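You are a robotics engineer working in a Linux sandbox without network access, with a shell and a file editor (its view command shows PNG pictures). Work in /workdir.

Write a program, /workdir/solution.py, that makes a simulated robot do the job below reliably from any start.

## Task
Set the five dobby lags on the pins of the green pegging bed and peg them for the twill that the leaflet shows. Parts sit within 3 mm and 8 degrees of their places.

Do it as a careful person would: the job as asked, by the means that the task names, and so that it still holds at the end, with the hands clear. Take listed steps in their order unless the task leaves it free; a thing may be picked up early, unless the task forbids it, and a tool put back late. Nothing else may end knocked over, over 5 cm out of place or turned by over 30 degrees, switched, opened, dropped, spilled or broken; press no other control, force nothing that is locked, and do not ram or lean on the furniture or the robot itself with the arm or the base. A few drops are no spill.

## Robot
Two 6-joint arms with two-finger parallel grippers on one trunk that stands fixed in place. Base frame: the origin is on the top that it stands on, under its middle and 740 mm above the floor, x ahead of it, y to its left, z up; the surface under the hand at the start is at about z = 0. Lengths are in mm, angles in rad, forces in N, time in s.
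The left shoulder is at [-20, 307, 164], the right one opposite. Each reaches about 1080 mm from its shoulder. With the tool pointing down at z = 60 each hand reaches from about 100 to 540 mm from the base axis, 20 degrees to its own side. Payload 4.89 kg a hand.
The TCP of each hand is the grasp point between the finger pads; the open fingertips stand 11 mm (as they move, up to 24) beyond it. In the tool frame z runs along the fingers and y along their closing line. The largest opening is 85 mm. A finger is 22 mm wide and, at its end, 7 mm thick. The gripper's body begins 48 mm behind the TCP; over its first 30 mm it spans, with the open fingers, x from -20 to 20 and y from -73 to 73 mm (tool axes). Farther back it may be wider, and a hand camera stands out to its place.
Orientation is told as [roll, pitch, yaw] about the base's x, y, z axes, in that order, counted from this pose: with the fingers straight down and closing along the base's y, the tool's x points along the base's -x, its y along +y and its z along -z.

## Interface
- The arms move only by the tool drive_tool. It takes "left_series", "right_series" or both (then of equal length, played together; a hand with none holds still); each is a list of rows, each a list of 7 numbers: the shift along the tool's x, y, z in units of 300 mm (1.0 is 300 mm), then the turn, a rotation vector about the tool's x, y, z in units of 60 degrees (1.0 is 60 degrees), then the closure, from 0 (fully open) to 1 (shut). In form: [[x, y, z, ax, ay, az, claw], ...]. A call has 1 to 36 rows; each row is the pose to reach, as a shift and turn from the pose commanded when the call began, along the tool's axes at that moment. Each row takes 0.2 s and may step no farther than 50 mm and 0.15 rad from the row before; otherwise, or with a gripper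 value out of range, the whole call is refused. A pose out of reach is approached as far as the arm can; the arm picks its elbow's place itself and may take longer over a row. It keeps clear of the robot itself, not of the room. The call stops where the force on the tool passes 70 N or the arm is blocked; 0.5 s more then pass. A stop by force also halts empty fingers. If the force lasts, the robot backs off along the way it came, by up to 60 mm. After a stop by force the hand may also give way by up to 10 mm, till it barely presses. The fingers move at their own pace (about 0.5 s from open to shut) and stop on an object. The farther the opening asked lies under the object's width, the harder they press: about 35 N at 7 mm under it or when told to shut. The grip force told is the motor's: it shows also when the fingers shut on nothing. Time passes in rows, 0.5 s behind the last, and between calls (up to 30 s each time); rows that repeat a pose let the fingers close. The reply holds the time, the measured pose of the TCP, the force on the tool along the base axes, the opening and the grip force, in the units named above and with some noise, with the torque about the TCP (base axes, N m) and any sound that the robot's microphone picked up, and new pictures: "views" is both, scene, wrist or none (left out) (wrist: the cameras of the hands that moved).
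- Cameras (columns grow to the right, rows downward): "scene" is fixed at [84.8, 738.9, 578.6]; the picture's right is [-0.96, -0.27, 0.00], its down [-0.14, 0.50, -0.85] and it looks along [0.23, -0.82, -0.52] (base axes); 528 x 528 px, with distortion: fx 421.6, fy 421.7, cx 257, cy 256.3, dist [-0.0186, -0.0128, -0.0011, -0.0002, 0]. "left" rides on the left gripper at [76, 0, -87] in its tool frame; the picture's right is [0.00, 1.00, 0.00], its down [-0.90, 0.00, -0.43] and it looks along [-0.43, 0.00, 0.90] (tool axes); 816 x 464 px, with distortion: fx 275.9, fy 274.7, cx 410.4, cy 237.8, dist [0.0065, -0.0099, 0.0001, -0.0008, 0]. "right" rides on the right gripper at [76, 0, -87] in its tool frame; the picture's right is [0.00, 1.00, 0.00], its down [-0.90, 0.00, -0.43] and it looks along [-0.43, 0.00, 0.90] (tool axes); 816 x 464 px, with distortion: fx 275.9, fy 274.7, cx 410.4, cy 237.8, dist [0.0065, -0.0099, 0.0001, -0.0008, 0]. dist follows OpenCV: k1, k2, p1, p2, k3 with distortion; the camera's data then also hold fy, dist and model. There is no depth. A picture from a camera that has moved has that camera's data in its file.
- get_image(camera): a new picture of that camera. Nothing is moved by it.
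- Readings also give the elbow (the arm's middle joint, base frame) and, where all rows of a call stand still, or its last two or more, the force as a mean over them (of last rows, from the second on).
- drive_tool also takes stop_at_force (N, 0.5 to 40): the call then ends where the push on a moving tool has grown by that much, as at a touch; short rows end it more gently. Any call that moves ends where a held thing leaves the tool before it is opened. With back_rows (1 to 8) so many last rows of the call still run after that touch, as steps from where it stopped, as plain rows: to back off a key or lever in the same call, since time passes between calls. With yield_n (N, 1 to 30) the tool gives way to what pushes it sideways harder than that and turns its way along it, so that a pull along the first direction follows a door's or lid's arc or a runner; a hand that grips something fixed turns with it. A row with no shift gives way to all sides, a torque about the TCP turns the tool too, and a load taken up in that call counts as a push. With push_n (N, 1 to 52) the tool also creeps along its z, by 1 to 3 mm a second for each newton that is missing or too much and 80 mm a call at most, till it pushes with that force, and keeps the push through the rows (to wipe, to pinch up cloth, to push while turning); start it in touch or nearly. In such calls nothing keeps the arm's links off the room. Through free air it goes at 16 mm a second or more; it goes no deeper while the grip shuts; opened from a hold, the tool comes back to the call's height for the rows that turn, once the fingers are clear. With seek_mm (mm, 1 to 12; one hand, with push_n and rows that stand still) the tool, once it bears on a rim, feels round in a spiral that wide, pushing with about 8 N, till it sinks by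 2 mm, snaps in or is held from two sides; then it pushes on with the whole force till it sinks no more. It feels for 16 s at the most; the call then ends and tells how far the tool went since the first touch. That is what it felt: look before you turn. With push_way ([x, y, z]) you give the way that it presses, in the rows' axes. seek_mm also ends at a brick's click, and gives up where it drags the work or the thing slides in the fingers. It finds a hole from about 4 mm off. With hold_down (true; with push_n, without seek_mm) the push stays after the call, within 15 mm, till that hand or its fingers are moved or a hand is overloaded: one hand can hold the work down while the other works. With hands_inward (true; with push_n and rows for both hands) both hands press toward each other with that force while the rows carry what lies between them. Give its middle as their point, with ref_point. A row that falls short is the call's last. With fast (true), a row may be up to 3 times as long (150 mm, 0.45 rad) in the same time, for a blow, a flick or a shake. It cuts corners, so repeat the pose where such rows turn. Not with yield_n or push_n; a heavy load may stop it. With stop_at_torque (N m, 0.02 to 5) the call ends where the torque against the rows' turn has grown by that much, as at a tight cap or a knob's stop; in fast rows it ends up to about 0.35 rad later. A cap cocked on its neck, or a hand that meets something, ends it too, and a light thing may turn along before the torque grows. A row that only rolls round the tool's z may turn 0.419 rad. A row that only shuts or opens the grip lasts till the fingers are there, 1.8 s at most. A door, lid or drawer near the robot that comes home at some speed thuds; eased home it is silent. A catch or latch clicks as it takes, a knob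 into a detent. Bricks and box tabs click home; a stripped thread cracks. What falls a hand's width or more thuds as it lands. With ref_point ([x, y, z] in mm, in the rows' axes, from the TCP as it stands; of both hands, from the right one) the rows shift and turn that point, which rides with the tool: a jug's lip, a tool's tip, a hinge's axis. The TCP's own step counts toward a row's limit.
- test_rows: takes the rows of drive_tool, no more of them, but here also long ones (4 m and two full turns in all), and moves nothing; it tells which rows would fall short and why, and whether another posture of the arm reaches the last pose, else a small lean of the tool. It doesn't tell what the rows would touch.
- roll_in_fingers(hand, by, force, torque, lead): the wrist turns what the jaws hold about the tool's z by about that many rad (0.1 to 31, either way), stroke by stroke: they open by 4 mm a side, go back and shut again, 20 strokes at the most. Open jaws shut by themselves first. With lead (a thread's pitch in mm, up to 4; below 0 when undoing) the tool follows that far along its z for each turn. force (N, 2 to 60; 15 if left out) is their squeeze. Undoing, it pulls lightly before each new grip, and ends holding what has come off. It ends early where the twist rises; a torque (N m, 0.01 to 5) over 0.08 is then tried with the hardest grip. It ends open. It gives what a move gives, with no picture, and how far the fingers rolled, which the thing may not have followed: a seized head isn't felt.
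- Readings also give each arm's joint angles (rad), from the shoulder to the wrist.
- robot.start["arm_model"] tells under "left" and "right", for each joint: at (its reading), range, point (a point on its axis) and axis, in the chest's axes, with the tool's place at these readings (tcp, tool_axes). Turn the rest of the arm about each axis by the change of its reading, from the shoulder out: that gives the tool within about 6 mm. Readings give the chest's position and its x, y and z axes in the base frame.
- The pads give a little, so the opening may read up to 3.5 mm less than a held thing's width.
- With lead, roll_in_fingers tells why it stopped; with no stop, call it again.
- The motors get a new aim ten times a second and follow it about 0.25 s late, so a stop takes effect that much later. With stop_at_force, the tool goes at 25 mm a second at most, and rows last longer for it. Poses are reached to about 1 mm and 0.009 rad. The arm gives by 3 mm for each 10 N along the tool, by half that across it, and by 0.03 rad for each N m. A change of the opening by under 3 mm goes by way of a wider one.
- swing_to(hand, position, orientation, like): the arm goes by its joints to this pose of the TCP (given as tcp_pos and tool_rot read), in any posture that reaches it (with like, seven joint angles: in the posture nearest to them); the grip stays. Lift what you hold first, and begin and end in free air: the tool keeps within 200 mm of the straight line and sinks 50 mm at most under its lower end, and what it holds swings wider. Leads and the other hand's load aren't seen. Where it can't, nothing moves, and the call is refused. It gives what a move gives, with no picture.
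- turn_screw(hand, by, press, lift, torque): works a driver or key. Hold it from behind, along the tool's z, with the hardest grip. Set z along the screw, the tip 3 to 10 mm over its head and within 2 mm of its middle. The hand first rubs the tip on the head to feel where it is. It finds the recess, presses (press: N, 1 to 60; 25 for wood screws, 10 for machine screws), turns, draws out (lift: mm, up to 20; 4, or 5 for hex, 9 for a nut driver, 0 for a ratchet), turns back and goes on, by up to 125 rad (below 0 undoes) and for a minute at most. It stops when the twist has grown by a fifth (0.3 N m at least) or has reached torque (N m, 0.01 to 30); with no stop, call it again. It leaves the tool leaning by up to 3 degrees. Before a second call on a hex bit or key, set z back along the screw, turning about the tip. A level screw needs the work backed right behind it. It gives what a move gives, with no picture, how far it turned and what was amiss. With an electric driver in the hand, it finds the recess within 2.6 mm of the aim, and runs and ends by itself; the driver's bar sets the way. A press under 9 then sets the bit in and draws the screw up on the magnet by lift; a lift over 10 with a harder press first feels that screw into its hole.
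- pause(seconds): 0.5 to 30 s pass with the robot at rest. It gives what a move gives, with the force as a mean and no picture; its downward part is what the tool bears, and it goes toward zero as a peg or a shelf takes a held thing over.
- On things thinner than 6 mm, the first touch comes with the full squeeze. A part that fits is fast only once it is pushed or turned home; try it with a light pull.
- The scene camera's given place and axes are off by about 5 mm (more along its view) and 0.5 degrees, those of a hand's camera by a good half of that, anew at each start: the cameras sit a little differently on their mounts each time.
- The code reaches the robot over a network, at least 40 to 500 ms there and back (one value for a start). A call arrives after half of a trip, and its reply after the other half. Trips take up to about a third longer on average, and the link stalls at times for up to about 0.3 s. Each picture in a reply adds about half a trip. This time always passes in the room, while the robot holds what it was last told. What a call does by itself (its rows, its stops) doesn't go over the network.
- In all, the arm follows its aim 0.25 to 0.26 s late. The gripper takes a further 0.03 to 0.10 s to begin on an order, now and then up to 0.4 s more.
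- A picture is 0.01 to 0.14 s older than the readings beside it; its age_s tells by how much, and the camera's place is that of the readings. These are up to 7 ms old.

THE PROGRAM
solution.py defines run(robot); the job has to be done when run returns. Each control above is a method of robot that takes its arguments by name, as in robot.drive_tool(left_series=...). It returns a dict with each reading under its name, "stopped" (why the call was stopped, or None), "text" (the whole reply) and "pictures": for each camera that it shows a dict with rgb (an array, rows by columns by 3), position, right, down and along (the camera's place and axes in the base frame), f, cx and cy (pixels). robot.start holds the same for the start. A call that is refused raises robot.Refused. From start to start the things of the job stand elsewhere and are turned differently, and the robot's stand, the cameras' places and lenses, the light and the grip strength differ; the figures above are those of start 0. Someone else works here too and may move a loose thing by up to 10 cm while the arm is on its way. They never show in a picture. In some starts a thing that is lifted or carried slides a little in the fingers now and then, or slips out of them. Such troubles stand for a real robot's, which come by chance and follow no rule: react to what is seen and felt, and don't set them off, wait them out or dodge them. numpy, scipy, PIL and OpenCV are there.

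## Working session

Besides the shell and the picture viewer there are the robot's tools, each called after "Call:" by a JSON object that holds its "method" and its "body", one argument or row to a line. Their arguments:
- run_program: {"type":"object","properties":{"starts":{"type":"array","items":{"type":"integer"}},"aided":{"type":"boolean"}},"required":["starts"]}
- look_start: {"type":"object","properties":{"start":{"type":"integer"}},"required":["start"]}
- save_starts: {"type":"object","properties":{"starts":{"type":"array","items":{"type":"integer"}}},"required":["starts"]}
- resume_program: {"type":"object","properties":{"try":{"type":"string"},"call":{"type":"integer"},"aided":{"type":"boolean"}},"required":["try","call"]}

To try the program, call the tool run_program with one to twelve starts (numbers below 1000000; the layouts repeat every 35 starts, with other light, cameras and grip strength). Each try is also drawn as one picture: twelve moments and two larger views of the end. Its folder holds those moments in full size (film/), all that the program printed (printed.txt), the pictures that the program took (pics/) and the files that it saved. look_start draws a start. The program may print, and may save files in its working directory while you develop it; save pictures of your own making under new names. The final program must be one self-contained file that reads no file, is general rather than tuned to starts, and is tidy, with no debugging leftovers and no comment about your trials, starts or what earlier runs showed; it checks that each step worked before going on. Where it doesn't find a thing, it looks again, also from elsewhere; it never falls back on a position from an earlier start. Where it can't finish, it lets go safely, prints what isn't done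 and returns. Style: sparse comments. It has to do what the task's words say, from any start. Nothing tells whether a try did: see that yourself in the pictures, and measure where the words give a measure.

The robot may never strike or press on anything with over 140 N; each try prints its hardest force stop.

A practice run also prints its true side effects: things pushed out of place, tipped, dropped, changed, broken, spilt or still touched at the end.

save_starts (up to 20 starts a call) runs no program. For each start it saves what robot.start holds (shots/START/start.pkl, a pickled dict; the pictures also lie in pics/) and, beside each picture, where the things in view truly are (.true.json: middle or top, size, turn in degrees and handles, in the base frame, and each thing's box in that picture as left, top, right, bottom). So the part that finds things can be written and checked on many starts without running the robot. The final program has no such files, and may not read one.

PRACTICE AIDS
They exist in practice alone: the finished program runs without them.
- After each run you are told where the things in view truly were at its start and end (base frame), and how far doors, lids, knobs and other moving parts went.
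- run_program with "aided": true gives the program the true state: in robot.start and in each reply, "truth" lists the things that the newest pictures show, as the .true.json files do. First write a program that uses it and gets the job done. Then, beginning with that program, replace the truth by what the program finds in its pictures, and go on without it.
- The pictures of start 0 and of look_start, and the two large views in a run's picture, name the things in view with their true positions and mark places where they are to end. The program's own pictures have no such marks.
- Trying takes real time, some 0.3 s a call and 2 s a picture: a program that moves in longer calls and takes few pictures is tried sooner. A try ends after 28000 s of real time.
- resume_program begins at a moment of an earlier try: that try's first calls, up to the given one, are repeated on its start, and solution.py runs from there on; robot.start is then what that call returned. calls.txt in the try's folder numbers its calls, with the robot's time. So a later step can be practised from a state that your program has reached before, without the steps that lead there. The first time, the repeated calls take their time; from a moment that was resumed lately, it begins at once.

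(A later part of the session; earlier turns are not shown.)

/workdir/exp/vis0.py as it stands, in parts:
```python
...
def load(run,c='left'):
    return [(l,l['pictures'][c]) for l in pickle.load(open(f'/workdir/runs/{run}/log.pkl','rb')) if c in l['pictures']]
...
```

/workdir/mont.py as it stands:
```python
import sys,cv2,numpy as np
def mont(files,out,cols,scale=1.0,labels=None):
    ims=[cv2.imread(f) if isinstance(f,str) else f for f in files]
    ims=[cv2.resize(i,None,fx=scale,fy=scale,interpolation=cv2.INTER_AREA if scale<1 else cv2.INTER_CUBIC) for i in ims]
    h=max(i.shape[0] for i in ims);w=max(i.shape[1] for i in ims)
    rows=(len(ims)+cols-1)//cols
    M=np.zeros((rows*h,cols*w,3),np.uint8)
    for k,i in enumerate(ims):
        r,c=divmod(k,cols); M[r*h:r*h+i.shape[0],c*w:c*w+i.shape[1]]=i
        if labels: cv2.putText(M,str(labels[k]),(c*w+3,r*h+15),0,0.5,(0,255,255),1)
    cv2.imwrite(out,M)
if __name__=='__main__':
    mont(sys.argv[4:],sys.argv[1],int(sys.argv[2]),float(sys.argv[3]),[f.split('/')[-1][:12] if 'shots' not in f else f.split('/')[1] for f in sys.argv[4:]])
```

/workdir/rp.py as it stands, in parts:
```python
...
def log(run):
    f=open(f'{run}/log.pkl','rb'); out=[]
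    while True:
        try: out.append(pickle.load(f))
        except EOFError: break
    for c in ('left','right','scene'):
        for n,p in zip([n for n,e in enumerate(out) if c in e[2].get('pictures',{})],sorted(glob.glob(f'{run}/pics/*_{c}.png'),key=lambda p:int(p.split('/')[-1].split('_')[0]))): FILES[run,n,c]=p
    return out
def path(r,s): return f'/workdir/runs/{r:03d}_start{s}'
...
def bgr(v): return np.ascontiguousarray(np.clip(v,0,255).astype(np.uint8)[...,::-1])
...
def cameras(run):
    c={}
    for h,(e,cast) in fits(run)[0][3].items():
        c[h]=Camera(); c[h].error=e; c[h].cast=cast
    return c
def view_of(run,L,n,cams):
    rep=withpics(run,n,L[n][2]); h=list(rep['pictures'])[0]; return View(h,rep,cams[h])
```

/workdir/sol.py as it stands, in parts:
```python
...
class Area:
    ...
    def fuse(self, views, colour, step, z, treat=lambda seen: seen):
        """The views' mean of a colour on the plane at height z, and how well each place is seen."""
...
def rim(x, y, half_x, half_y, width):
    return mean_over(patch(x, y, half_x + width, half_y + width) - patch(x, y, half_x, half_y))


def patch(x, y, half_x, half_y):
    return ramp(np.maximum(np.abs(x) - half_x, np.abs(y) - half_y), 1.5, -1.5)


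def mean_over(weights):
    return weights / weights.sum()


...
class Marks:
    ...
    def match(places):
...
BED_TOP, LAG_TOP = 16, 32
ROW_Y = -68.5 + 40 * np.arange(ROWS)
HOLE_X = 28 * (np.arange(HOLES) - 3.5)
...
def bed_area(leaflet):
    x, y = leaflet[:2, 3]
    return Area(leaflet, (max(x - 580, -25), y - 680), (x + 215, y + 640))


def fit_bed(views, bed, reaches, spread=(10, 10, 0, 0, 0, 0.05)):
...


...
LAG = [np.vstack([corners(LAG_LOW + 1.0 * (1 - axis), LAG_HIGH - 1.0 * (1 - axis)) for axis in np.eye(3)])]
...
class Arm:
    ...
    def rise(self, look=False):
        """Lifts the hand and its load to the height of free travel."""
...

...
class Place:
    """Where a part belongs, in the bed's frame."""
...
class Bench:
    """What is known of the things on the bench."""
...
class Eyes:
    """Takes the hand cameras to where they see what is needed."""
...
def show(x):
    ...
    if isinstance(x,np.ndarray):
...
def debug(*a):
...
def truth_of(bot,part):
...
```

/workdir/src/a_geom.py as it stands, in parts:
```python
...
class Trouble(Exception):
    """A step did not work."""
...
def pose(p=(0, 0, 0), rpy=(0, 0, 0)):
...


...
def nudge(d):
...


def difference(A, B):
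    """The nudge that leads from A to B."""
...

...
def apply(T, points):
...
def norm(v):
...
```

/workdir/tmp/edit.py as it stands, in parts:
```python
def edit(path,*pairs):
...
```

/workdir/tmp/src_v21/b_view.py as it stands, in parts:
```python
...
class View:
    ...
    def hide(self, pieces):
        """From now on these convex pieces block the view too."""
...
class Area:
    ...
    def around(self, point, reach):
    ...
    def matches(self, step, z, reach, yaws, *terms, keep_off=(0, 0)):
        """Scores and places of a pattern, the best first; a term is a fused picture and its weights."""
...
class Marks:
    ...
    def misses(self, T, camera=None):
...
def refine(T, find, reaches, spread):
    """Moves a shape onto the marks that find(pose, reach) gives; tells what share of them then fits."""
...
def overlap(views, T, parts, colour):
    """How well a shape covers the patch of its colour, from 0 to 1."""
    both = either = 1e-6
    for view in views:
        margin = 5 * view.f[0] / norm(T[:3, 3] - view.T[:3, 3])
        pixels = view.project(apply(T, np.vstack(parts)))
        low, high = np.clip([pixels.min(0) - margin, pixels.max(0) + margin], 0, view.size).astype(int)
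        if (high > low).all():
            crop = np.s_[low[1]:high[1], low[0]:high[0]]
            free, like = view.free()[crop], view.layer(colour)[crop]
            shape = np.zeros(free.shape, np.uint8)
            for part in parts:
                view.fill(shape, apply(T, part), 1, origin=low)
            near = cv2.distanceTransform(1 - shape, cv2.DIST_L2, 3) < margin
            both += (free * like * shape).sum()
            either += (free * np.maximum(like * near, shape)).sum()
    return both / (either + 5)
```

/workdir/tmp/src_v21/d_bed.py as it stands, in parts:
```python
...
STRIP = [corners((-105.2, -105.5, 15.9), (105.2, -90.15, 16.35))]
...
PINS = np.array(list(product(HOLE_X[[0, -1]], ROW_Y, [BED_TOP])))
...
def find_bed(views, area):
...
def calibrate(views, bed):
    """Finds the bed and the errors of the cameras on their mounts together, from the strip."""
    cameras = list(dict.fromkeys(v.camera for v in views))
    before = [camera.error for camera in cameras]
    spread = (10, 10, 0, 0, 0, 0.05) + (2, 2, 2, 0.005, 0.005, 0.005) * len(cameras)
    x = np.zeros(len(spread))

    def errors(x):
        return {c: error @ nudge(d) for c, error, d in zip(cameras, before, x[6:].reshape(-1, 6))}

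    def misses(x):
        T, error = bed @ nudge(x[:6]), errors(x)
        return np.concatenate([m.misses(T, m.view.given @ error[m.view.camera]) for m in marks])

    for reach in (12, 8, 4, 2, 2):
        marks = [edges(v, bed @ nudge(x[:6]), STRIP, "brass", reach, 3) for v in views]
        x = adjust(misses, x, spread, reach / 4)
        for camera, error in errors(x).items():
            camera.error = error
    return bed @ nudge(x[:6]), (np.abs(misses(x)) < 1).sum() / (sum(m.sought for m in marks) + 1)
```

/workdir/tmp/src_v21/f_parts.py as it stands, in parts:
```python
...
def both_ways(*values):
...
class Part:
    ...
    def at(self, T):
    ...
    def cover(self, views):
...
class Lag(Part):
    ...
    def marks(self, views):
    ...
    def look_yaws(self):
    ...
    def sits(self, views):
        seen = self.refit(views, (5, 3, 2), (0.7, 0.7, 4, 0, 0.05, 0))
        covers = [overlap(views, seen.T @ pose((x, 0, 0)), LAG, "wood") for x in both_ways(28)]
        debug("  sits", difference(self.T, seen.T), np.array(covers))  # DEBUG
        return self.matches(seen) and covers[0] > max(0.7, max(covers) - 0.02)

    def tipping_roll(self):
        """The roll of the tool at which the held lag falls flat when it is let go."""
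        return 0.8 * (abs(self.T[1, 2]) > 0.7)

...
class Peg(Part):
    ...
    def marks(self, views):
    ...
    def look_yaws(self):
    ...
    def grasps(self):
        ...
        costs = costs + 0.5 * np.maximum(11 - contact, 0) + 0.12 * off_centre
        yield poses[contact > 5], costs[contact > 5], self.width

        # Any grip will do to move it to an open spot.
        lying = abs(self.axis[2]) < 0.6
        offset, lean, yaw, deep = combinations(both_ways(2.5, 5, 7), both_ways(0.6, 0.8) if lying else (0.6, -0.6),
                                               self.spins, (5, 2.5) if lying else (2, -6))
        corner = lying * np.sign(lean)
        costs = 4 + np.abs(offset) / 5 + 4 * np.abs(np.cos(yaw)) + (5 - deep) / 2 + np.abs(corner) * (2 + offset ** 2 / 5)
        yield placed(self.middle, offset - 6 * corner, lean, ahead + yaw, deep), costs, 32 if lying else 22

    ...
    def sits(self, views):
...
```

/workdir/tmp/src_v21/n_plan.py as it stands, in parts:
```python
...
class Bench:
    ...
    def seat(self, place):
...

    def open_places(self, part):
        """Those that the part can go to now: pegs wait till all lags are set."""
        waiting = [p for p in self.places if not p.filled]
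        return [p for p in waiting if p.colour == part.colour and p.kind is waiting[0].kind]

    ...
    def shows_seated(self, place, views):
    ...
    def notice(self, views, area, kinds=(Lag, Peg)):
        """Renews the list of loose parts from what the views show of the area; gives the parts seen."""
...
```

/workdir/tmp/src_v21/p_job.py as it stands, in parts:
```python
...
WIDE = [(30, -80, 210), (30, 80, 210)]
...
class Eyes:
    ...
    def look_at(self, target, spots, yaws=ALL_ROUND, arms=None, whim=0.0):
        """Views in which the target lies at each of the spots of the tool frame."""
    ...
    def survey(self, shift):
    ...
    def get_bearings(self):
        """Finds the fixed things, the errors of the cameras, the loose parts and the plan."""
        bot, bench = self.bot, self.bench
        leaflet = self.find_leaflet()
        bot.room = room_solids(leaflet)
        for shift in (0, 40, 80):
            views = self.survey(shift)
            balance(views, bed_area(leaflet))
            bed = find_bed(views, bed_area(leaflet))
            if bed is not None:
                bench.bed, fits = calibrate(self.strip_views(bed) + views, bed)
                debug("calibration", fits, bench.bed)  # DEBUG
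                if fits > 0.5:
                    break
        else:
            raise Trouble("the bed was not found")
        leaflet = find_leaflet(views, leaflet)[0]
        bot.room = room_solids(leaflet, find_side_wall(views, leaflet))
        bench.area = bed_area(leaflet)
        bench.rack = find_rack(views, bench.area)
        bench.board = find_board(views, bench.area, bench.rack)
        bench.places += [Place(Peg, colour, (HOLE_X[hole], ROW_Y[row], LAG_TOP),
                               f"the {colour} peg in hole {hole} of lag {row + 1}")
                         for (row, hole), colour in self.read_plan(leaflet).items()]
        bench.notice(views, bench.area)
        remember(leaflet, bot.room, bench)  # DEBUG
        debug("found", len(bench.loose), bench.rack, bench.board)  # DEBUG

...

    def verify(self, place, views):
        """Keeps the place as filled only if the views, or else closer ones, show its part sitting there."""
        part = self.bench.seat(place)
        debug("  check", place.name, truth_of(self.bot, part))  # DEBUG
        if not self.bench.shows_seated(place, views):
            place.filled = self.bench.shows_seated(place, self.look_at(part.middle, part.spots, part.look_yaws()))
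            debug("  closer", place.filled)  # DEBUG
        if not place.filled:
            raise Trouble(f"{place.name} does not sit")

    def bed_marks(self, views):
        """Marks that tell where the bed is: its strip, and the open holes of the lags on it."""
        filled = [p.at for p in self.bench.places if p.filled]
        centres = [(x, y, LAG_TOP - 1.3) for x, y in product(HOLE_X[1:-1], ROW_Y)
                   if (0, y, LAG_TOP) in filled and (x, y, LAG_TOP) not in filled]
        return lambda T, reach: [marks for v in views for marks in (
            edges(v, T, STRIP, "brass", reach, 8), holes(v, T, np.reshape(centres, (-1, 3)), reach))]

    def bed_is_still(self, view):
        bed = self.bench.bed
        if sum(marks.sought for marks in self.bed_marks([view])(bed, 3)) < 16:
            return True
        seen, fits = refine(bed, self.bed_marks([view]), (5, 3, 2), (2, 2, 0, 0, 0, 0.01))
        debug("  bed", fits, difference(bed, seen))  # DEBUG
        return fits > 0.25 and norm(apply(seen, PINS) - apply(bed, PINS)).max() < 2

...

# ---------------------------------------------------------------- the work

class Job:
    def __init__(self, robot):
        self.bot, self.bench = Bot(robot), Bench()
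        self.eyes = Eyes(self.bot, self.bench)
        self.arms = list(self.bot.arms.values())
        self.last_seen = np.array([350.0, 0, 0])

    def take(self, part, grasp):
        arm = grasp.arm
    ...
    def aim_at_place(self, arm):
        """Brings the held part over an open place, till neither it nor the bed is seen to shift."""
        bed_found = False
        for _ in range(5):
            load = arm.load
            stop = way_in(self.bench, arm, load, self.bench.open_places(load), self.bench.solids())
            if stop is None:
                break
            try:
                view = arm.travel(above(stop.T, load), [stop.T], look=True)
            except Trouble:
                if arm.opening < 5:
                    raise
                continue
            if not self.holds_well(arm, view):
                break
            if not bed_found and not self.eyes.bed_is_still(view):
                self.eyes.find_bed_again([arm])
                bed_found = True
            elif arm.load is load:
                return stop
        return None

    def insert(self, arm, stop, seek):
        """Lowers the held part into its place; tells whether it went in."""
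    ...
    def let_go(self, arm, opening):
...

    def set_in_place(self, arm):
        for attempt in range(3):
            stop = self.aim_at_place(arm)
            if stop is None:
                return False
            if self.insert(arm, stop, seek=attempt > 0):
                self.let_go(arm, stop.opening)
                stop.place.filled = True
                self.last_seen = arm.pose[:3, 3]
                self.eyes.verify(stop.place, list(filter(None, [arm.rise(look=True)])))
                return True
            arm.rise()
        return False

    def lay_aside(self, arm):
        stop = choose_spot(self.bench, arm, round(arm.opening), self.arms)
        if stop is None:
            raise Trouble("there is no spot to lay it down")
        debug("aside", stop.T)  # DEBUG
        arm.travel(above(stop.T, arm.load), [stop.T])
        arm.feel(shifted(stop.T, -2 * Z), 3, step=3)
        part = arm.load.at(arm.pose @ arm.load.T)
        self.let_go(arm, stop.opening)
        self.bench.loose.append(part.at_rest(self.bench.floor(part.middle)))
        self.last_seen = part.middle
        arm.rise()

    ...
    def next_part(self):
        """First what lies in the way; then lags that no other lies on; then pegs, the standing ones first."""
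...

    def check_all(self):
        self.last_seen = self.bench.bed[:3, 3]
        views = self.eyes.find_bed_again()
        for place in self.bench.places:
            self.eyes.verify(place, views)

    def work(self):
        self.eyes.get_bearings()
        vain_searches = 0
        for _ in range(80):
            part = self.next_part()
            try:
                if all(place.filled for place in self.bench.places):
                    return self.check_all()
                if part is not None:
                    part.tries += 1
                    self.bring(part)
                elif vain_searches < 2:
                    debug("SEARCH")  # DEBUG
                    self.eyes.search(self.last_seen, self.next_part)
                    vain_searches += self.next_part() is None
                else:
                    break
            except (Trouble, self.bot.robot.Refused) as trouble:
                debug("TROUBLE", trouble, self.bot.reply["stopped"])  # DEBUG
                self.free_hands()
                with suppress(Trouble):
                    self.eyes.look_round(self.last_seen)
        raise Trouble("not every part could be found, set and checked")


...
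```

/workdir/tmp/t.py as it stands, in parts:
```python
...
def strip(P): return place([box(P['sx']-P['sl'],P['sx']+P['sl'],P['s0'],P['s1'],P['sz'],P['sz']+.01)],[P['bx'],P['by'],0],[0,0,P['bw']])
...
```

```bash
cd /workdir && python3 - <<'E'
import sys; sys.path.insert(0,'tmp')
from edit import edit
edit('src/b_view.py',
('''    return both / (either + 5)
''','''    return both / (either + 5)


def best_shift(views, T, parts, colour, shifts, bonus=0.0):
    """The shift along its x axis at which a shape covers its colour best; no shift at all gets the bonus."""
    return max(shifts, key=lambda x: overlap(views, T @ pose((x, 0, 0)), parts, colour) + bonus * (x == 0))
'''))
edit('src/f_parts.py',
(('        covers = [overlap(views, seen.T @ pose((x, 0, 0)), LAG, "wood")','\n    def tipping_roll'),
'''        debug("  sits", difference(self.T, seen.T), seen.cover(views))  # DEBUG
        return (self.matches(seen) and seen.cover(views) > 0.7
                and best_shift(views, seen.T, LAG, "wood", both_ways(28), 0.02) == 0)
'''),
('''        costs = 4 + np.abs(offset) / 5 + 4 * np.abs(np.cos(yaw)) + (5 - deep) / 2 + np.abs(corner) * (2 + offset ** 2 / 5)
''','''        costs = 4 + np.abs(offset) / 5 + 4 * np.abs(np.cos(yaw)) + (5 - deep) / 2 + corner ** 2 * (2 + offset ** 2 / 5)
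'''))
edit('src/d_bed.py',
(('    before = [camera.error for camera in cameras]','    def misses(x):'),
'''    spread = (10, 10, 0, 0, 0, 0.05) + (2, 2, 2, 0.005, 0.005, 0.005) * len(cameras)
    x = np.zeros(len(spread))

    def errors(x):
        return {camera: nudge(d) for camera, d in zip(cameras, x[6:].reshape(-1, 6))}

'''))
edit('src/p_job.py',
('''        for shift in (0, 40, 80):
            views = self.survey(shift)
''','''        for shift, enough in ((0, 0.87), (40, 0.8), (80, 0.5)):
            for camera in bot.cameras.values():
                camera.error = np.eye(4)
            views = self.survey(shift)
'''),
('                if fits > 0.5:\n                    break\n','                if fits > enough:\n                    break\n'),
(('    def verify(self, place, views):','    def bed_marks(self'),
'''    def verify(self, place, views):
        """Counts the place as filled only if the views, or else closer ones, show its part sitting there."""
        part = self.bench.seat(place)
        debug("  check", place.name, truth_of(self.bot, part))  # DEBUG
        place.filled = self.bench.shows_seated(place, views)
        if not place.filled:
            place.filled = self.bench.shows_seated(place, self.look_at(part.middle, part.spots, part.look_yaws()))
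            debug("  closer", place.filled)  # DEBUG

'''),
(('    def bed_is_still(self, view):','\n\n# ---------------------------------------------------------------- the work'),
'''    def bed_bars(self):
        """The strip and the lags on the bed, whose ends tell where it is lengthwise."""
        return STRIP + [LAG[0] + p.at for p in self.bench.places if p.filled and p.kind is Lag]

    def bed_is_still(self, view):
        bed = self.bench.bed
        if sum(marks.sought for marks in self.bed_marks([view])(bed, 3)) < 16:
            return True
        seen, fits = refine(bed, self.bed_marks([view]), (5, 3, 2), (2, 2, 0, 0, 0, 0.01))
        debug("  bed", fits, difference(bed, seen))  # DEBUG
        return (fits > 0.25 and norm(apply(seen, PINS) - apply(bed, PINS)).max() < 2
                and best_shift([view], seen, self.bed_bars(), "brass", both_ways(14, 28, 56), 0.003) == 0)

    def find_bed_again(self, arm=None):
        """Looks for the bed anew, with the given arm if that holds something; gives the views."""
        def fitted(T):
            return refine(T, self.bed_marks(views), (8, 5, 3, 2), (5, 5, 0, 0, 0, 0.03))

        bench, bars = self.bench, self.bed_bars()
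        for whim in (0, 3, 3):
            views = self.look_at(bench.bed[:3, 3], WIDE, arms=arm and [arm], whim=whim)
            for view in views if arm else ():
                view.hide(arm.load.at(view.tool @ arm.load.T).pieces)
            old = fitted(bench.bed)[0]
            guesses = (old, old @ pose((best_shift(views, old, bars, "brass", range(-98, 99, 7)), 0, 0)),
                       find_bed(views, bench.area.around(bench.bed[:3, 3], 330)))
            beds = [T for T, fits in (fitted(T) for T in guesses if T is not None) if fits > 0.5]
            debug("  bed again", *[difference(bench.bed, T) for T in beds])  # DEBUG
            if beds:
                bench.bed = max(beds, key=lambda T: overlap(views, T, bars, "brass"))
                return views
        raise Trouble("the bed was not found again")

    def review_bed(self):
        """Looks the bed over: where it is, whether all that was set still sits, and what else lies there."""
        bench = self.bench
        views = self.find_bed_again()
        for place in bench.places:
            if place.filled:
                self.verify(place, views)
        if not bench.is_done():
            bench.notice(views, bench.area.around(bench.bed[:3, 3], 230))
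'''),
('self.eyes.find_bed_again([arm])','self.eyes.find_bed_again(arm)'),
('''        self.last_seen = np.array([350.0, 0, 0])
''','''        self.last_seen = np.array([350.0, 0, 0])
        self.bed_in_doubt = False
'''),
(('    def set_in_place(self, arm):','    def lay_aside(self'),
'''    def check_seat(self, arm, place):
        """Lifts the hand off a part that it has set, and sees whether that sits."""
        self.last_seen = arm.pose[:3, 3]
        views = list(filter(None, [arm.rise(look=True)]))
        for view in views:
            view.hide(self.bench.seat(place).pieces)
        if not all(map(self.eyes.bed_is_still, views)):
            views = self.eyes.find_bed_again()
        self.eyes.verify(place, views)

    def set_in_place(self, arm):
        """Tells whether the held part was let go of in a place."""
        for attempt in range(3):
            stop = self.aim_at_place(arm)
            if stop is None:
                return False
            self.bed_in_doubt = True
            if self.insert(arm, stop, seek=attempt > 0):
                self.let_go(arm, stop.opening)
                self.check_seat(arm, stop.place)
                self.bed_in_doubt = not stop.place.filled
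                return True
            arm.rise()
        return False

'''),
(('    def check_all(self):','    def work(self):'),''),
(('            part = self.next_part()\n            try:','                if part is not None:'),
'''            try:
                if self.bed_in_doubt or self.bench.is_done():
                    self.bed_in_doubt, self.last_seen = False, self.bench.bed[:3, 3]
                    self.eyes.review_bed()
                    if self.bench.is_done():
                        return
                part = self.next_part()
'''))
edit('src/n_plan.py',
('''    def open_places(self, part):''','''    def is_done(self):
        return all(place.filled for place in self.places)

    def open_places(self, part):'''))
E
python3 build.py && sed -n '/^class Job/,$p' src/p_job.py | sed -n '/def work/,$p'
```

```text
    def work(self):
        self.eyes.get_bearings()
        vain_searches = 0
        for _ in range(80):
            try:
                if self.bed_in_doubt or self.bench.is_done():
                    self.bed_in_doubt, self.last_seen = False, self.bench.bed[:3, 3]
                    self.eyes.review_bed()
                    if self.bench.is_done():
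                        return
                part = self.next_part()
                if part is not None:
                    part.tries += 1
                    self.bring(part)
                elif vain_searches < 2:
                    debug("SEARCH")  # DEBUG
                    self.eyes.search(self.last_seen, self.next_part)
                    vain_searches += self.next_part() is None
                else:
                    break
            except (Trouble, self.bot.robot.Refused) as trouble:
                debug("TROUBLE", trouble, self.bot.reply["stopped"])  # DEBUG
                self.free_hands()
                with suppress(Trouble):
                    self.eyes.look_round(self.last_seen)
        raise Trouble("not every part could be found, set and checked")


def run(robot):
    robot = logged(robot)  # DEBUG
    job = Job(robot)
    try:
        job.work()
    except (Trouble, robot.Refused) as trouble:
        print("Stopped:", trouble)
    with suppress(Trouble, robot.Refused):
        job.free_hands()
        for arm in job.arms:
            arm.park()
    missing = [place.name for place in job.bench.places if not place.filled]
    print("Not done: " + ", ".join(missing) if missing else "The lags are set and pegged.")
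```

```bash
cd /workdir && cat > tmp/r22.py <<'E'
import sys,re,time; sys.path.insert(0,'/workdir')
from rp import *
import glob
sol.debug=lambda *a:None
rng=np.random.default_rng(0)
res={}
def note(k,v): res.setdefault(k,[]).append(v)
for run in sorted(glob.glob('runs/019*')+glob.glob('runs/021*'))[int(sys.argv[1])::2]:
    run='/workdir/'+run
    L=log(run); beds={tuple(t['centre']) for e in L for t in e[2].get('truth',[]) if 'bed' in t['name']}
    if np.ptp(np.array(list(beds)),axis=0).max()>2: print('moved',run[-8:]); continue
    cams=cameras(run); W=pickle.load(open(run+'/world.pkl','rb')); bed=W['bed']; F={}
    for n,c,T,_ in fits(run): F.setdefault(n,[]).append((c,T))
    bench=Bench(); bench.bed=bed; bench.area=bed_area(W['leaflet']); eyes=Eyes(None,bench)
    plan={(0,0):'blue',(0,1):'blue',(1,1):'blue',(1,2):'blue',(1,5):'red',(2,2):'blue',(2,3):'blue',(3,3):'blue',(3,4):'blue',(3,5):'red',(4,0):'blue',(4,4):'blue'}
    bench.places+=[Place(Peg,c,(HOLE_X[h],ROW_Y[r],LAG_TOP),f"the {c} peg in hole {h} of lag {r+1}") for (r,h),c in plan.items()]
    def test(kind,v,n):
        bench.bed=bed; ok=eyes.bed_is_still(v); note(kind+' true',ok)
        if not ok: print(run[-8:],kind,n,'false alarm')
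        if not any(p.filled and p.kind is Peg for p in bench.places) or rng.random()<0.3:
            s=rng.uniform(30,100)*rng.choice((-1,1)); bench.bed=bed@pose((s,0,0)); note(kind+' shifted',eyes.bed_is_still(v)); bench.bed=bed
    final=False
    for l in open(run+'/debug.txt'):
        m=re.match(r'(\d+)\s+bed again',l)
        if m and all(p.filled for p in bench.places):
            n=int(m[1]); ns=[k for k in range(n,0,-1) if L[k][2].get('pictures')][:2]
            for d in ((0,0),(28,0),(-56,1),(41,-2),(60,60)):
                views=[view_of(run,L,k,cams) for k in ns]; eyes.look_at=lambda *a,**k:views
                bench.bed=bed@pose((*d,0)); t=time.time()
                try: eyes.find_bed_again(); e=norm(apply(bench.bed,PINS)-apply(bed,PINS)).max()
                except Trouble: e=99
                note('again %s'%(d,),round(e,1)); note('time',round(time.time()-t,1))
            break
        m=re.match(r'(\d+)\s+check (.*?)( TRUE.*)?\s*$',l)
        if m:
            n=int(m[1]); p=[p for p in bench.places if p.name==m[2].strip()][0]
            if L[n][2].get('pictures') and not p.filled:
                v=view_of(run,L,n,cams); v.hide(bench.seat(p).pieces); test('rise',v,n)
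            p.filled=True
        m=re.match(r'(\d+)\s+bed [01]',l)
        if m:
            n=int(m[1])
            if not L[n][2].get('pictures'): continue
            v=view_of(run,L,n,cams); c,T=F[n][0]
            v.hide((Lag if c=='wood' else Peg)(c,T).pieces); test('hover',v,n)
for k,a in res.items(): print(k,len(a),np.mean(a).round(3),a if 'again' in k else '')
E
(python3 tmp/r22.py 0 > tmp/a.txt 2>&1 & python3 tmp/r22.py 1 > tmp/b.txt 2>&1; wait); cat tmp/a.txt tmp/b.txt
```

```text
Traceback (most recent call last):
  File "/workdir/tmp/r22.py", line 36, in <module>
    n=int(m[1]); p=[p for p in bench.places if p.name==m[2].strip()][0]
                   ~~~~~~~~~~~~~~~~~~~~~~~~~~~~~~~~~~~~~~~~~~~~~~~~~^^^
IndexError: list index out of range
start190 hover 74 false alarm
Traceback (most recent call last):
  File "/workdir/tmp/r22.py", line 36, in <module>
    n=int(m[1]); p=[p for p in bench.places if p.name==m[2].strip()][0]
                   ~~~~~~~~~~~~~~~~~~~~~~~~~~~~~~~~~~~~~~~~~~~~~~~~~^^^
IndexError: list index out of range
```

```bash
cd /workdir && grep -h check runs/019_start190/debug.txt | head -20
```

```text
49   check lag 5 TRUE [0.8 -0.41 0.00] tilt 0
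82   check lag 3 TRUE [-0.5 0.6 0.00] tilt 0
98   check lag 1 TRUE [-0.9 0.6 0.00] tilt 0
116   check lag 4 TRUE [0.7 -0.41 0.00] tilt 0
146   check lag 2 TRUE [0.29 0.6 0.00] tilt 180
161   check the red peg in hole 6 of lag 2 TRUE [1.3 -0.7 0.5] tilt 0
174   check the blue peg in hole 1 of lag 1 TRUE [1.1 -0.10 0.5] tilt 0
186   check the blue peg in hole 2 of lag 1 TRUE [0.11 -0.22 0.5] tilt 0
203   check the red peg in hole 6 of lag 4 TRUE [-0.35 0.28 0.5] tilt 0
217   check the blue peg in hole 4 of lag 4 TRUE [-0.35 -0.47 0.5] tilt 0
234   check the blue peg in hole 4 of lag 3 TRUE [-0.5 0.5 0.5] tilt 0
249   check the blue peg in hole 1 of lag 5 TRUE [0.8 -0.10 0.5] tilt 0
267   check the blue peg in hole 5 of lag 5 TRUE [-0.17 -0.6 0.5] tilt 0
283   check the blue peg in hole 5 of lag 4 
298   check the blue peg in hole 2 of lag 2 TRUE [1.3 -0.23 0.5] tilt 0
312   check the blue peg in hole 3 of lag 3 
329   check the blue peg in hole 3 of lag 2 TRUE [0.29 -0.35 0.5] tilt 0
332   check lag 1 TRUE [-0.10 -0.14 0.00] tilt 0
332   check lag 2 TRUE [0.09 -0.14 0.00] tilt 180
332   check lag 3 TRUE [-0.7 -0.14 0.00] tilt 0
```

```bash
cd /workdir && grep -l "check lag.*tilt 1[78]" runs/*/debug.txt; awk '$1>=36 && $1<=147' runs/019_start190/debug.txt | grep -v "pitch\|near\|bed \|sits\|down" | cut -c1-150; grep -il "upside\|flip" -r notes* *.md 2>/dev/null; ls
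```

```text
runs/013_start117/debug.txt
runs/019_start190/debug.txt
36   hover 0.93 [0.02 -0.31 -0.36]
41   shut 23.90 [-0.30 0.20 1.3]
42   load 23.90 [-0.00 0.00 0.00] TRUE [0.40 -0.5 -0.32] tilt 4
43   load 23.90 [0.00 0.00 0.00] TRUE [0.8 -0.25 -0.35] tilt 1
46   in lag 5 0.24 [0.6 0.04 1.6] [-0.40 0.10 -0.5] stopped in row 7 (right hand): the force on the tool changed by as much as was asked; the commande
49   check lag 5 TRUE [0.8 -0.41 0.00] tilt 0
51 inspect wood <380.3 279.3 24.5 tilt 1 yaw 90.3> 0.89
51 take left 0.49 42 24 <380.3 279.1 38.3 tilt 179 yaw 90.3> lag 1
54   hover 0.92 [-0.08 0.04 0.04]
58   shut 23.80 [0.6 -0.6 2.0]
59   load 23.80 [-0.00 0.00 0.00] TRUE [0.49 0.5 0.6] tilt 0
60 TROUBLE the left hand did not get to its goal stopped in row 8 (left hand): the held thing left the tool; the commanded pose is now the measured on
68 inspect wood <434.3 280.1 25.1 tilt 0 yaw 90.3> 0.90
68 take left 0.11 42 24 <434.3 280.2 38.9 tilt 180 yaw 90.3> lag 3
69   hover 0.92 [-0.12 -0.36 -0.02]
72   shut 24.20 [0.5 -0.6 0.00]
73   load 24.20 [0.00 0.00 -0.00] TRUE [-0.5 -0.20 0.6] tilt 0
74   load 24.20 [0.00 0.00 0.00] TRUE [-0.08 -0.5 0.41] tilt 1
79   in lag 3 0.26 [-0.19 -0.06 -0.01] [-0.5 1.5 3.9] None
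82   check lag 3 TRUE [-0.5 0.6 0.00] tilt 0
84 inspect wood <497.3 246.7 25.3 tilt 0 yaw 93.6> 0.90
84 take left 0.19 42 24 <497.3 246.8 39.1 tilt 180 yaw -86.4> lag 1
86   hover 0.90 [-0.27 -0.29 -0.09]
88   shut 24.30 [0.40 -0.8 1.5]
89   load 24.30 [0.00 0.00 -0.00] TRUE [-1.0 0.20 -0.9] tilt 0
90   load 24.30 [0.00 0.00 0.00] TRUE [-1.1 -0.26 0.02] tilt 0
95   in lag 1 0.89 [-0.49 -0.09 0.49] [0.30 1.2 4.9] None
98   check lag 1 TRUE [-0.9 0.6 0.00] tilt 0
103 inspect wood <253.6 376.6 24.9 tilt 0 yaw 107.4> 0.87
103 take right 1.06 42 24 <253.6 376.5 38.7 tilt 180 yaw -72.6> lag 4
104   hover 0.89 [-0.33 -0.38 0.09]
106   shut 23.80 [-0.6 0.00 -0.5]
107   load 23.80 [0.00 -0.00 0.00] TRUE [-0.20 0.20 0.47] tilt 0
108   load 23.80 [0.00 0.00 -0.00] TRUE [-0.45 -0.5 0.18] tilt 1
113   in lag 4 1.96 [0.21 0.7 -0.07] [-0.8 -2.4 6.7] None
116   check lag 4 TRUE [0.7 -0.41 0.00] tilt 0
118 inspect wood <359.4 174.7 30.0 tilt 3 yaw 88.7> 0.88
118 take right 0.59 42 24 <359.4 175.4 43.8 tilt 177 yaw -91.3> lag 2
120   hover 0.84 [-0.12 -0.24 -0.12]
123   shut 24.00 [0.30 -0.20 -0.30]
124   load 24.00 [0.00 0.00 -0.00] TRUE [-0.5 0.15 -0.7] tilt 2
125 TROUBLE the right hand did not get to its goal stopped in row 6 (right hand): the held thing left the tool; the commanded pose is now the measured
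133 inspect wood <384.0 90.3 21.2 tilt 3 yaw 96.7> 0.86
133 take left 1.40 42 24 <378.8 134.2 37.4 tilt 177 yaw 96.7> lag 2
135   hover 0.92 [0.05 -0.46 -0.02]
138   shut 24.10 [0.20 0.10 0.00]
139   load 24.10 [0.00 0.00 -0.00] TRUE [-0.06 0.41 0.44] tilt 177
140   load 24.10 [0.00 0.00 0.00] TRUE [-0.47 0.43 0.6] tilt 180
143   in lag 2 1.76 [-0.18 0.43 -0.15] [0.9 -1.2 2.5] None
146   check lag 2 TRUE [0.29 0.6 0.00] tilt 180
build.py
data.py
exp
mont.py
odd.py
pics
rp.py
runs
shots
sol.py
solution.py
src
start0
summ.py
tmp
```

```bash
cd /workdir && cat tmp/v1.py | head -30; python3 - <<'E'
from rp import *
run=path(19,190); L=log(run); cams=cameras(run)
ims=[]
for n in (132,133,135,146,83,86):
    if L[n][2].get('pictures'):
        v=view_of(run,L,n,cams); ims.append(bgr(v.raw))
print(len(ims))
im=np.vstack([np.hstack(ims[i:i+2]) for i in (0,2,4)])
cv2.imwrite('tmp/o.png',im)
for t in L[146][2]['truth']:
    if 'lag' in t['name']: print(t)
E
```

```text
import sys; sys.path.insert(0,'.')
from rp import *
run=path(int(sys.argv[1]),int(sys.argv[2])); L=log(run); cams=cameras(run)
c=np.array(eval(sys.argv[3]),float); ims=[]
for n in map(int,sys.argv[4:]):
    if not L[n][2].get('pictures'): continue
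    v=view_of(run,L,n,cams); p=v.project(c).astype(int); im=cv2.copyMakeBorder(bgr(v.raw),60,60,60,60,cv2.BORDER_CONSTANT)
    if (p<0).any() or (p>v.size).any(): continue
    im=cv2.resize(im[p[1]:p[1]+120,p[0]:p[0]+120],None,fx=3.5,fy=3.5,interpolation=cv2.INTER_CUBIC); cv2.putText(im,str(n),(5,20),0,.6,(255,255,255)); ims.append(im)
while len(ims)%3: ims.append(ims[0]*0)
cv2.imwrite('tmp/o.png',np.vstack([np.hstack(ims[i:i+3]) for i in range(0,len(ims),3)]))
6
{'name': 'wooden lag', 'centre': [196.0, -10.0, 24.0], 'size': [216.0, 24.0, 16.0], 'yaw': -89.0, 'tilt': 0, 'foot_top_z': [16.0, 32.0]}
{'name': 'wooden lag', 'centre': [155.0, -10.0, 24.0], 'size': [216.0, 24.0, 16.0], 'yaw': -90.0, 'tilt': 0, 'foot_top_z': [16.0, 32.0]}
{'name': 'wooden lag', 'centre': [275.0, -10.0, 24.0], 'size': [216.0, 24.0, 16.0], 'yaw': -90.0, 'tilt': 180, 'foot_top_z': [16.0, 32.0]}
{'name': 'wooden lag', 'centre': [236.0, -11.0, 24.0], 'size': [216.0, 24.0, 16.0], 'yaw': -90.0, 'tilt': 0, 'foot_top_z': [16.0, 32.0]}
{'name': 'wooden lag', 'centre': [315.0, -11.0, 24.0], 'size': [216.0, 24.0, 16.0], 'yaw': 90.0, 'tilt': 0, 'foot_top_z': [16.0, 32.0]}
```

View /workdir/tmp/o.png

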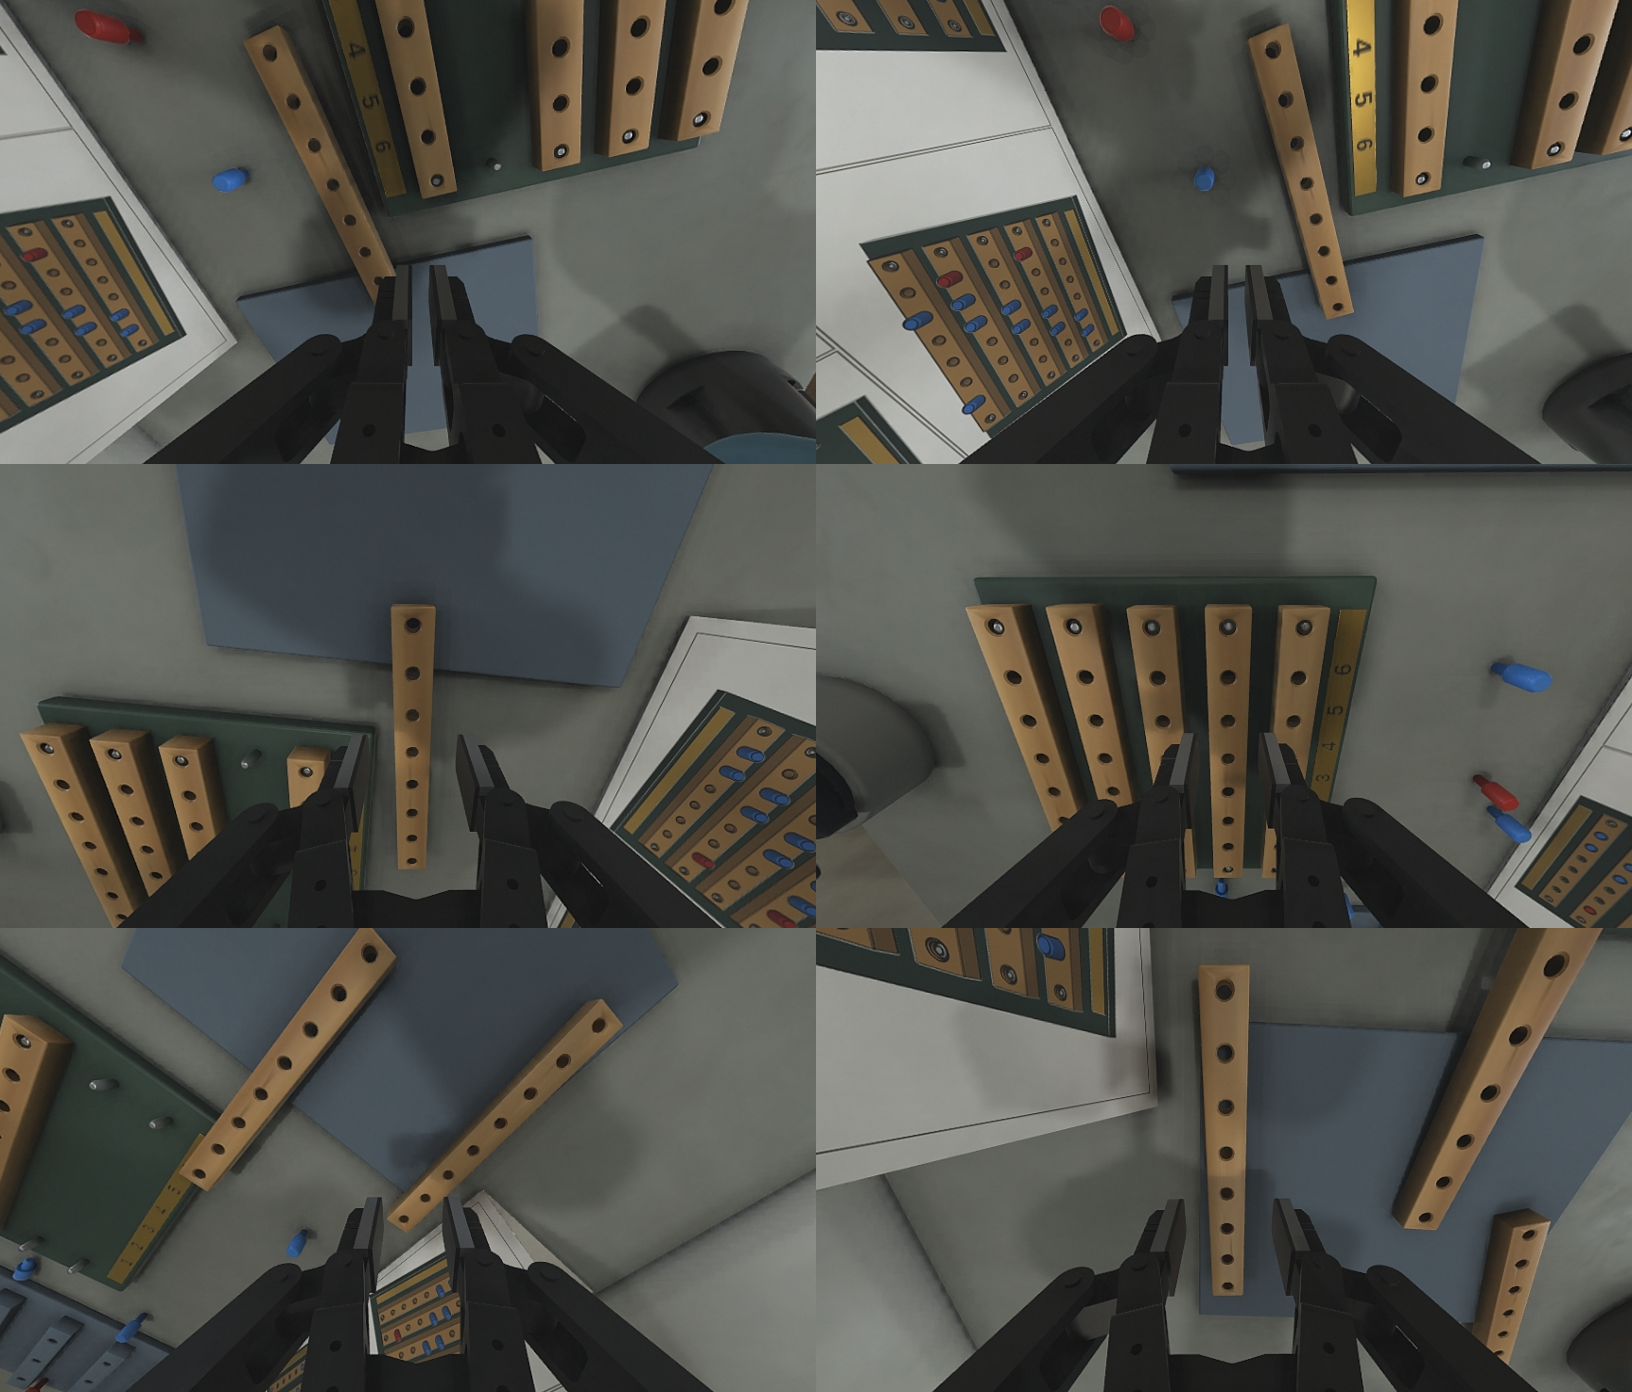

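```bash
cd /workdir && sed -i 's/bench.places+=\[Place(Peg,c,(HOLE_X\[h\],ROW_Y\[r\],LAG_TOP),f"the {c} peg in hole {h} of/bench.places+=[Place(Peg,c,(HOLE_X[h+1],ROW_Y[r],LAG_TOP),f"the {c} peg in hole {h+1} of/' tmp/r22.py && (python3 tmp/r22.py 0 > tmp/a.txt 2>&1 & python3 tmp/r22.py 1 > tmp/b.txt 2>&1; wait); cat tmp/a.txt tmp/b.txt | sed 's/np.float64//g'
```

```text
start192 rise 318 false alarm
moved start195
start197 rise 187 false alarm
start197 rise 345 false alarm
start194 hover 143 false alarm
start194 hover 281 false alarm
start194 rise 292 false alarm
moved start203
start208 rise 340 false alarm
hover true 175 0.989 
hover shifted 89 0.112 
rise true 170 0.971 
rise shifted 85 0.071 
again (0, 0) 10 0.62 [(0.6), (0.9), (1.1), (0.4), (0.4), (0.2), (0.9), (0.7), (0.3), (0.7)]
time 50 0.948 
again (28, 0) 10 0.62 [(0.6), (0.9), (1.1), (0.4), (0.4), (0.2), (0.9), (0.7), (0.3), (0.7)]
again (-56, 1) 10 0.62 [(0.6), (0.9), (1.1), (0.4), (0.4), (0.2), (0.9), (0.7), (0.3), (0.7)]
again (41, -2) 10 0.62 [(0.6), (0.9), (1.1), (0.4), (0.4), (0.2), (0.9), (0.7), (0.3), (0.7)]
again (60, 60) 10 99.0 [99, 99, 99, 99, 99, 99, 99, 99, 99, 99]
start190 hover 74 false alarm
start196 hover 328 false alarm
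start196 rise 340 false alarm
start202 hover 296 false alarm
start202 rise 306 false alarm
moved start233
hover true 190 0.984 
hover shifted 102 0.049 
rise true 186 0.989 
rise shifted 91 0.066 
again (0, 0) 10 0.44 [(0.3), (0.3), (0.7), (0.5), (0.4), (0.4), (0.4), (0.5), (0.6), (0.3)]
time 50 0.918 
again (28, 0) 10 0.44 [(0.3), (0.3), (0.7), (0.5), (0.4), (0.4), (0.4), (0.5), (0.6), (0.3)]
again (-56, 1) 10 0.44 [(0.3), (0.3), (0.7), (0.5), (0.4), (0.4), (0.4), (0.5), (0.6), (0.3)]
again (41, -2) 10 0.44 [(0.3), (0.3), (0.7), (0.5), (0.4), (0.4), (0.4), (0.5), (0.6), (0.3)]
again (60, 60) 10 99.0 [99, 99, 99, 99, 99, 99, 99, 99, 99, 99]
```

```bash
cd /workdir && cat > tmp/r23.py <<'E'
import sys,re,time; sys.path.insert(0,'/workdir')
from rp import *
import glob
for run in sorted(glob.glob('runs/019*')+glob.glob('runs/021*')):
    run='/workdir/'+run
    L=log(run); beds={tuple(t['centre']) for e in L for t in e[2].get('truth',[]) if 'bed' in t['name']}
    if np.ptp(np.array(list(beds)),axis=0).max()>2: continue
    cams=cameras(run); W=pickle.load(open(run+'/world.pkl','rb')); bed=W['bed']
    n=[int(l.split()[0]) for l in open(run+'/debug.txt') if 'bed again' in l]
    if not n: continue
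    n=n[-1]; views=[view_of(run,L,k,cams) for k in [k for k in range(n,0,-1) if L[k][2].get('pictures')][:2]]
    area=bed_area(W['leaflet']).around(bed[:3,3]+(60,60,0),330)
    green, wood = (area.fuse(views, colour, 4, BED_TOP)[0] for colour in ("green", "wood"))
    out=[]
    for g in (green,green+wood,np.minimum(green+wood,1)):
        score, T = next(area.matches(4, 0, 196, np.radians(np.arange(0, 360, 4)),
            (g, lambda x, y: mean_over(patch(x, y, 120, 108)) - rim(x, y, 126, 114, 16)),
            (wood, lambda x, y: 0.6 * mean_over(patch(x, y + 98, 103, 6)) - 0.3 * mean_over(patch(x, y + 85, 103, 3)))))
        T2,f=fit_bed(views,T,(8,4,3))
        out.append('%.2f %s %.2f %s'%(score,show(difference(bed,T)[[0,1,5]]),f,show(difference(bed,T2)[[0,1,5]])))
    print(run[-8:],' | '.join(out))
E
python3 tmp/r23.py
```

```text
start175 0.61 [2.0 -6.0 -3.1] 0.49 [-2.6 -7.9 -3.1] | 1.11 [2.0 -2.0 -0.03] 0.96 [-0.09 -0.17 0.00] | 1.11 [2.0 -2.0 -0.03] 0.96 [-0.09 -0.17 0.00]
start190 0.55 [1.1 -198.0 -3.1] 0.72 [0.16 -196.0 -3.1] | 0.97 [-2.0 -2.0 0.03] 0.72 [0.06 -0.36 0.00] | 0.97 [-2.0 -2.0 0.03] 0.72 [0.06 -0.36 0.00]
start192 0.56 [2.5 -9.9 -3.1] 0.49 [5.6 -10.1 -3.1] | 1.03 [2.1 -1.9 0.01] 0.80 [0.5 -0.48 -0.00] | 1.03 [2.1 -1.9 0.01] 0.80 [0.5 -0.48 -0.00]
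start193 0.55 [-5.3 -6.6 -3.1] 0.44 [-4.5 -8.9 3.1] | 1.04 [-2.2 1.8 0.00] 0.98 [-0.26 0.05 -0.00] | 1.04 [-2.2 1.8 0.00] 0.98 [-0.26 0.05 -0.00]
start196 0.57 [-1.3 -198.1 3.1] 0.62 [-0.23 -196.2 3.1] | 1.03 [-1.8 -10.0 3.1] 0.44 [0.7 -10.5 -3.1] | 1.03 [-1.8 -10.0 3.1] 0.44 [0.7 -10.5 -3.1]
start197 0.59 [-1.6 -10.1 -3.1] 0.47 [-5.6 -8.6 -3.1] | 1.04 [-1.6 -10.1 -3.1] 0.47 [-5.6 -8.6 -3.1] | 1.04 [-1.6 -10.1 -3.1] 0.47 [-5.6 -8.6 -3.1]
start199 0.58 [-2.8 -195.0 -3.1] 0.73 [-0.26 -195.5 3.1] | 1.03 [2.6 -1.2 0.00] 0.73 [-0.17 0.19 -0.00] | 1.03 [2.6 -1.2 0.00] 0.73 [-0.17 0.19 -0.00]
start200 0.54 [2.0 -198.0 -3.1] 0.74 [0.13 -196.1 -3.1] | 1.03 [-2.0 -2.0 0.04] 0.74 [0.07 -0.43 0.00] | 1.03 [-2.0 -2.0 0.04] 0.74 [0.07 -0.43 0.00]
start201 0.57 [2.6 -194.8 -3.1] 0.74 [-0.03 -195.1 3.1] | 1.00 [-2.8 -9.8 -3.1] 0.32 [-7.1 -11.1 -3.1] | 1.00 [-2.8 -9.8 -3.1] 0.32 [-7.1 -11.1 -3.1]
start205 0.54 [1.6 -198.0 -3.1] 0.75 [0.05 -195.8 3.1] | 0.98 [2.0 -2.0 -0.04] 0.75 [0.19 -0.15 -0.00] | 0.98 [2.0 -2.0 -0.04] 0.75 [0.19 -0.15 -0.00]
start178 0.56 [2.1 -6.0 -3.1] 0.37 [-4.9 -6.1 3.1] | 1.02 [2.1 -6.0 -3.1] 0.37 [-4.9 -6.1 3.1] | 1.02 [2.1 -6.0 -3.1] 0.37 [-4.9 -6.1 3.1]
start191 0.55 [-3.0 -197.2 3.1] 0.73 [-0.18 -195.8 -3.1] | 1.06 [-2.8 -0.36 -0.03] 0.73 [-0.32 -0.18 0.00] | 1.06 [-2.8 -0.36 -0.03] 0.73 [-0.32 -0.18 0.00]
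start194 0.58 [2.0 -6.0 3.1] 0.44 [-4.7 -7.2 -3.1] | 1.08 [2.0 -6.0 3.1] 0.44 [-4.7 -7.2 -3.1] | 1.08 [2.0 -6.0 3.1] 0.44 [-4.7 -7.2 -3.1]
start202 0.55 [-2.2 34.0 0.00] 0.50 [-4.0 32.6 -0.00] | 1.02 [2.0 -10.0 -3.1] 0.29 [6.6 -10.1 -3.1] | 1.02 [2.0 -10.0 -3.1] 0.29 [6.6 -10.1 -3.1]
start204 0.54 [-0.17 -198.0 -3.1] 0.71 [-0.20 -196.0 -3.1] | 1.01 [-2.0 -2.0 0.01] 0.71 [-0.23 -0.33 0.00] | 1.01 [-2.0 -2.0 0.01] 0.71 [-0.23 -0.33 0.00]
start206 0.57 [-2.9 -195.5 3.1] 0.82 [0.33 -195.5 3.1] | 1.09 [-2.4 1.5 -0.02] 0.82 [0.5 0.16 -0.00] | 1.09 [-2.4 1.5 -0.02] 0.82 [0.5 0.16 -0.00]
start207 0.49 [21.7 -194.0 -3.1] 0.74 [21.7 -195.7 3.1] | 0.98 [2.0 2.0 0.03] 0.86 [-0.10 -0.01 -0.00] | 0.98 [2.0 2.0 0.03] 0.86 [-0.10 -0.01 -0.00]
start208 0.57 [1.4 30.0 -0.02] 0.49 [-3.5 29.9 -0.00] | 1.03 [2.2 -10.0 3.1] 0.47 [5.7 -9.6 -3.1] | 1.03 [2.2 -10.0 3.1] 0.47 [5.7 -9.6 -3.1]
start209 0.55 [1.9 -198.0 -3.1] 0.76 [-0.15 -195.7 3.1] | 1.03 [-2.0 2.0 0.02] 0.76 [-0.06 -0.00 -0.00] | 1.03 [-2.0 2.0 0.02] 0.76 [-0.06 -0.00 -0.00]
start228 0.58 [-0.6 -195.2 -3.1] 0.73 [-0.5 -195.5 3.1] | 1.04 [2.2 -1.8 0.01] 0.73 [-0.5 0.12 -0.00] | 1.04 [2.2 -1.8 0.01] 0.73 [-0.5 0.12 -0.00]
```

```bash
cd /workdir && python3 - <<'E'
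from rp import *
import glob,os
for run in sorted(glob.glob('/workdir/runs/01[2349]*')+glob.glob('/workdir/runs/02*')):
    if not os.path.exists(run+'/log.pkl'): continue
    try: L=log(run)
    except Exception as e: continue
    seq=[]
    for n,e in enumerate(L):
        for t in e[2].get('truth',[]):
            if 'bed' in t['name']:
                k=(*t['centre'][:2],t['yaw'])
                if not seq or np.abs(np.subtract(k,seq[-1][1])).max()>3: seq.append((n,k))
    if len(seq)>1: print(run[-12:],seq, [l.split()[0] for l in open(run+'/debug.txt') if 'check lag' in l][:5])
E
```

```text
014_start124 [(0, (312.0, -84.0, 0.0)), (13, (282.0, -97.0, 0.0)), (14, (230.0, -120.0, 0.0))] ['81', '97', '114', '129', '149']
019_start195 [(0, (336.0, -25.0, 84.0)), (12, (304.0, -19.0, 84.0)), (13, (239.0, -8.0, 84.0))] ['80', '96', '112', '128', '144']
021_start203 [(0, (345.0, -98.0, -90.0)), (13, (350.0, -153.0, -90.0))] ['47', '209', '247', '316', '351']
021_start233 [(0, (288.0, -58.0, -89.0)), (14, (363.0, -60.0, -89.0))] ['78', '90', '104', '116', '136']
```

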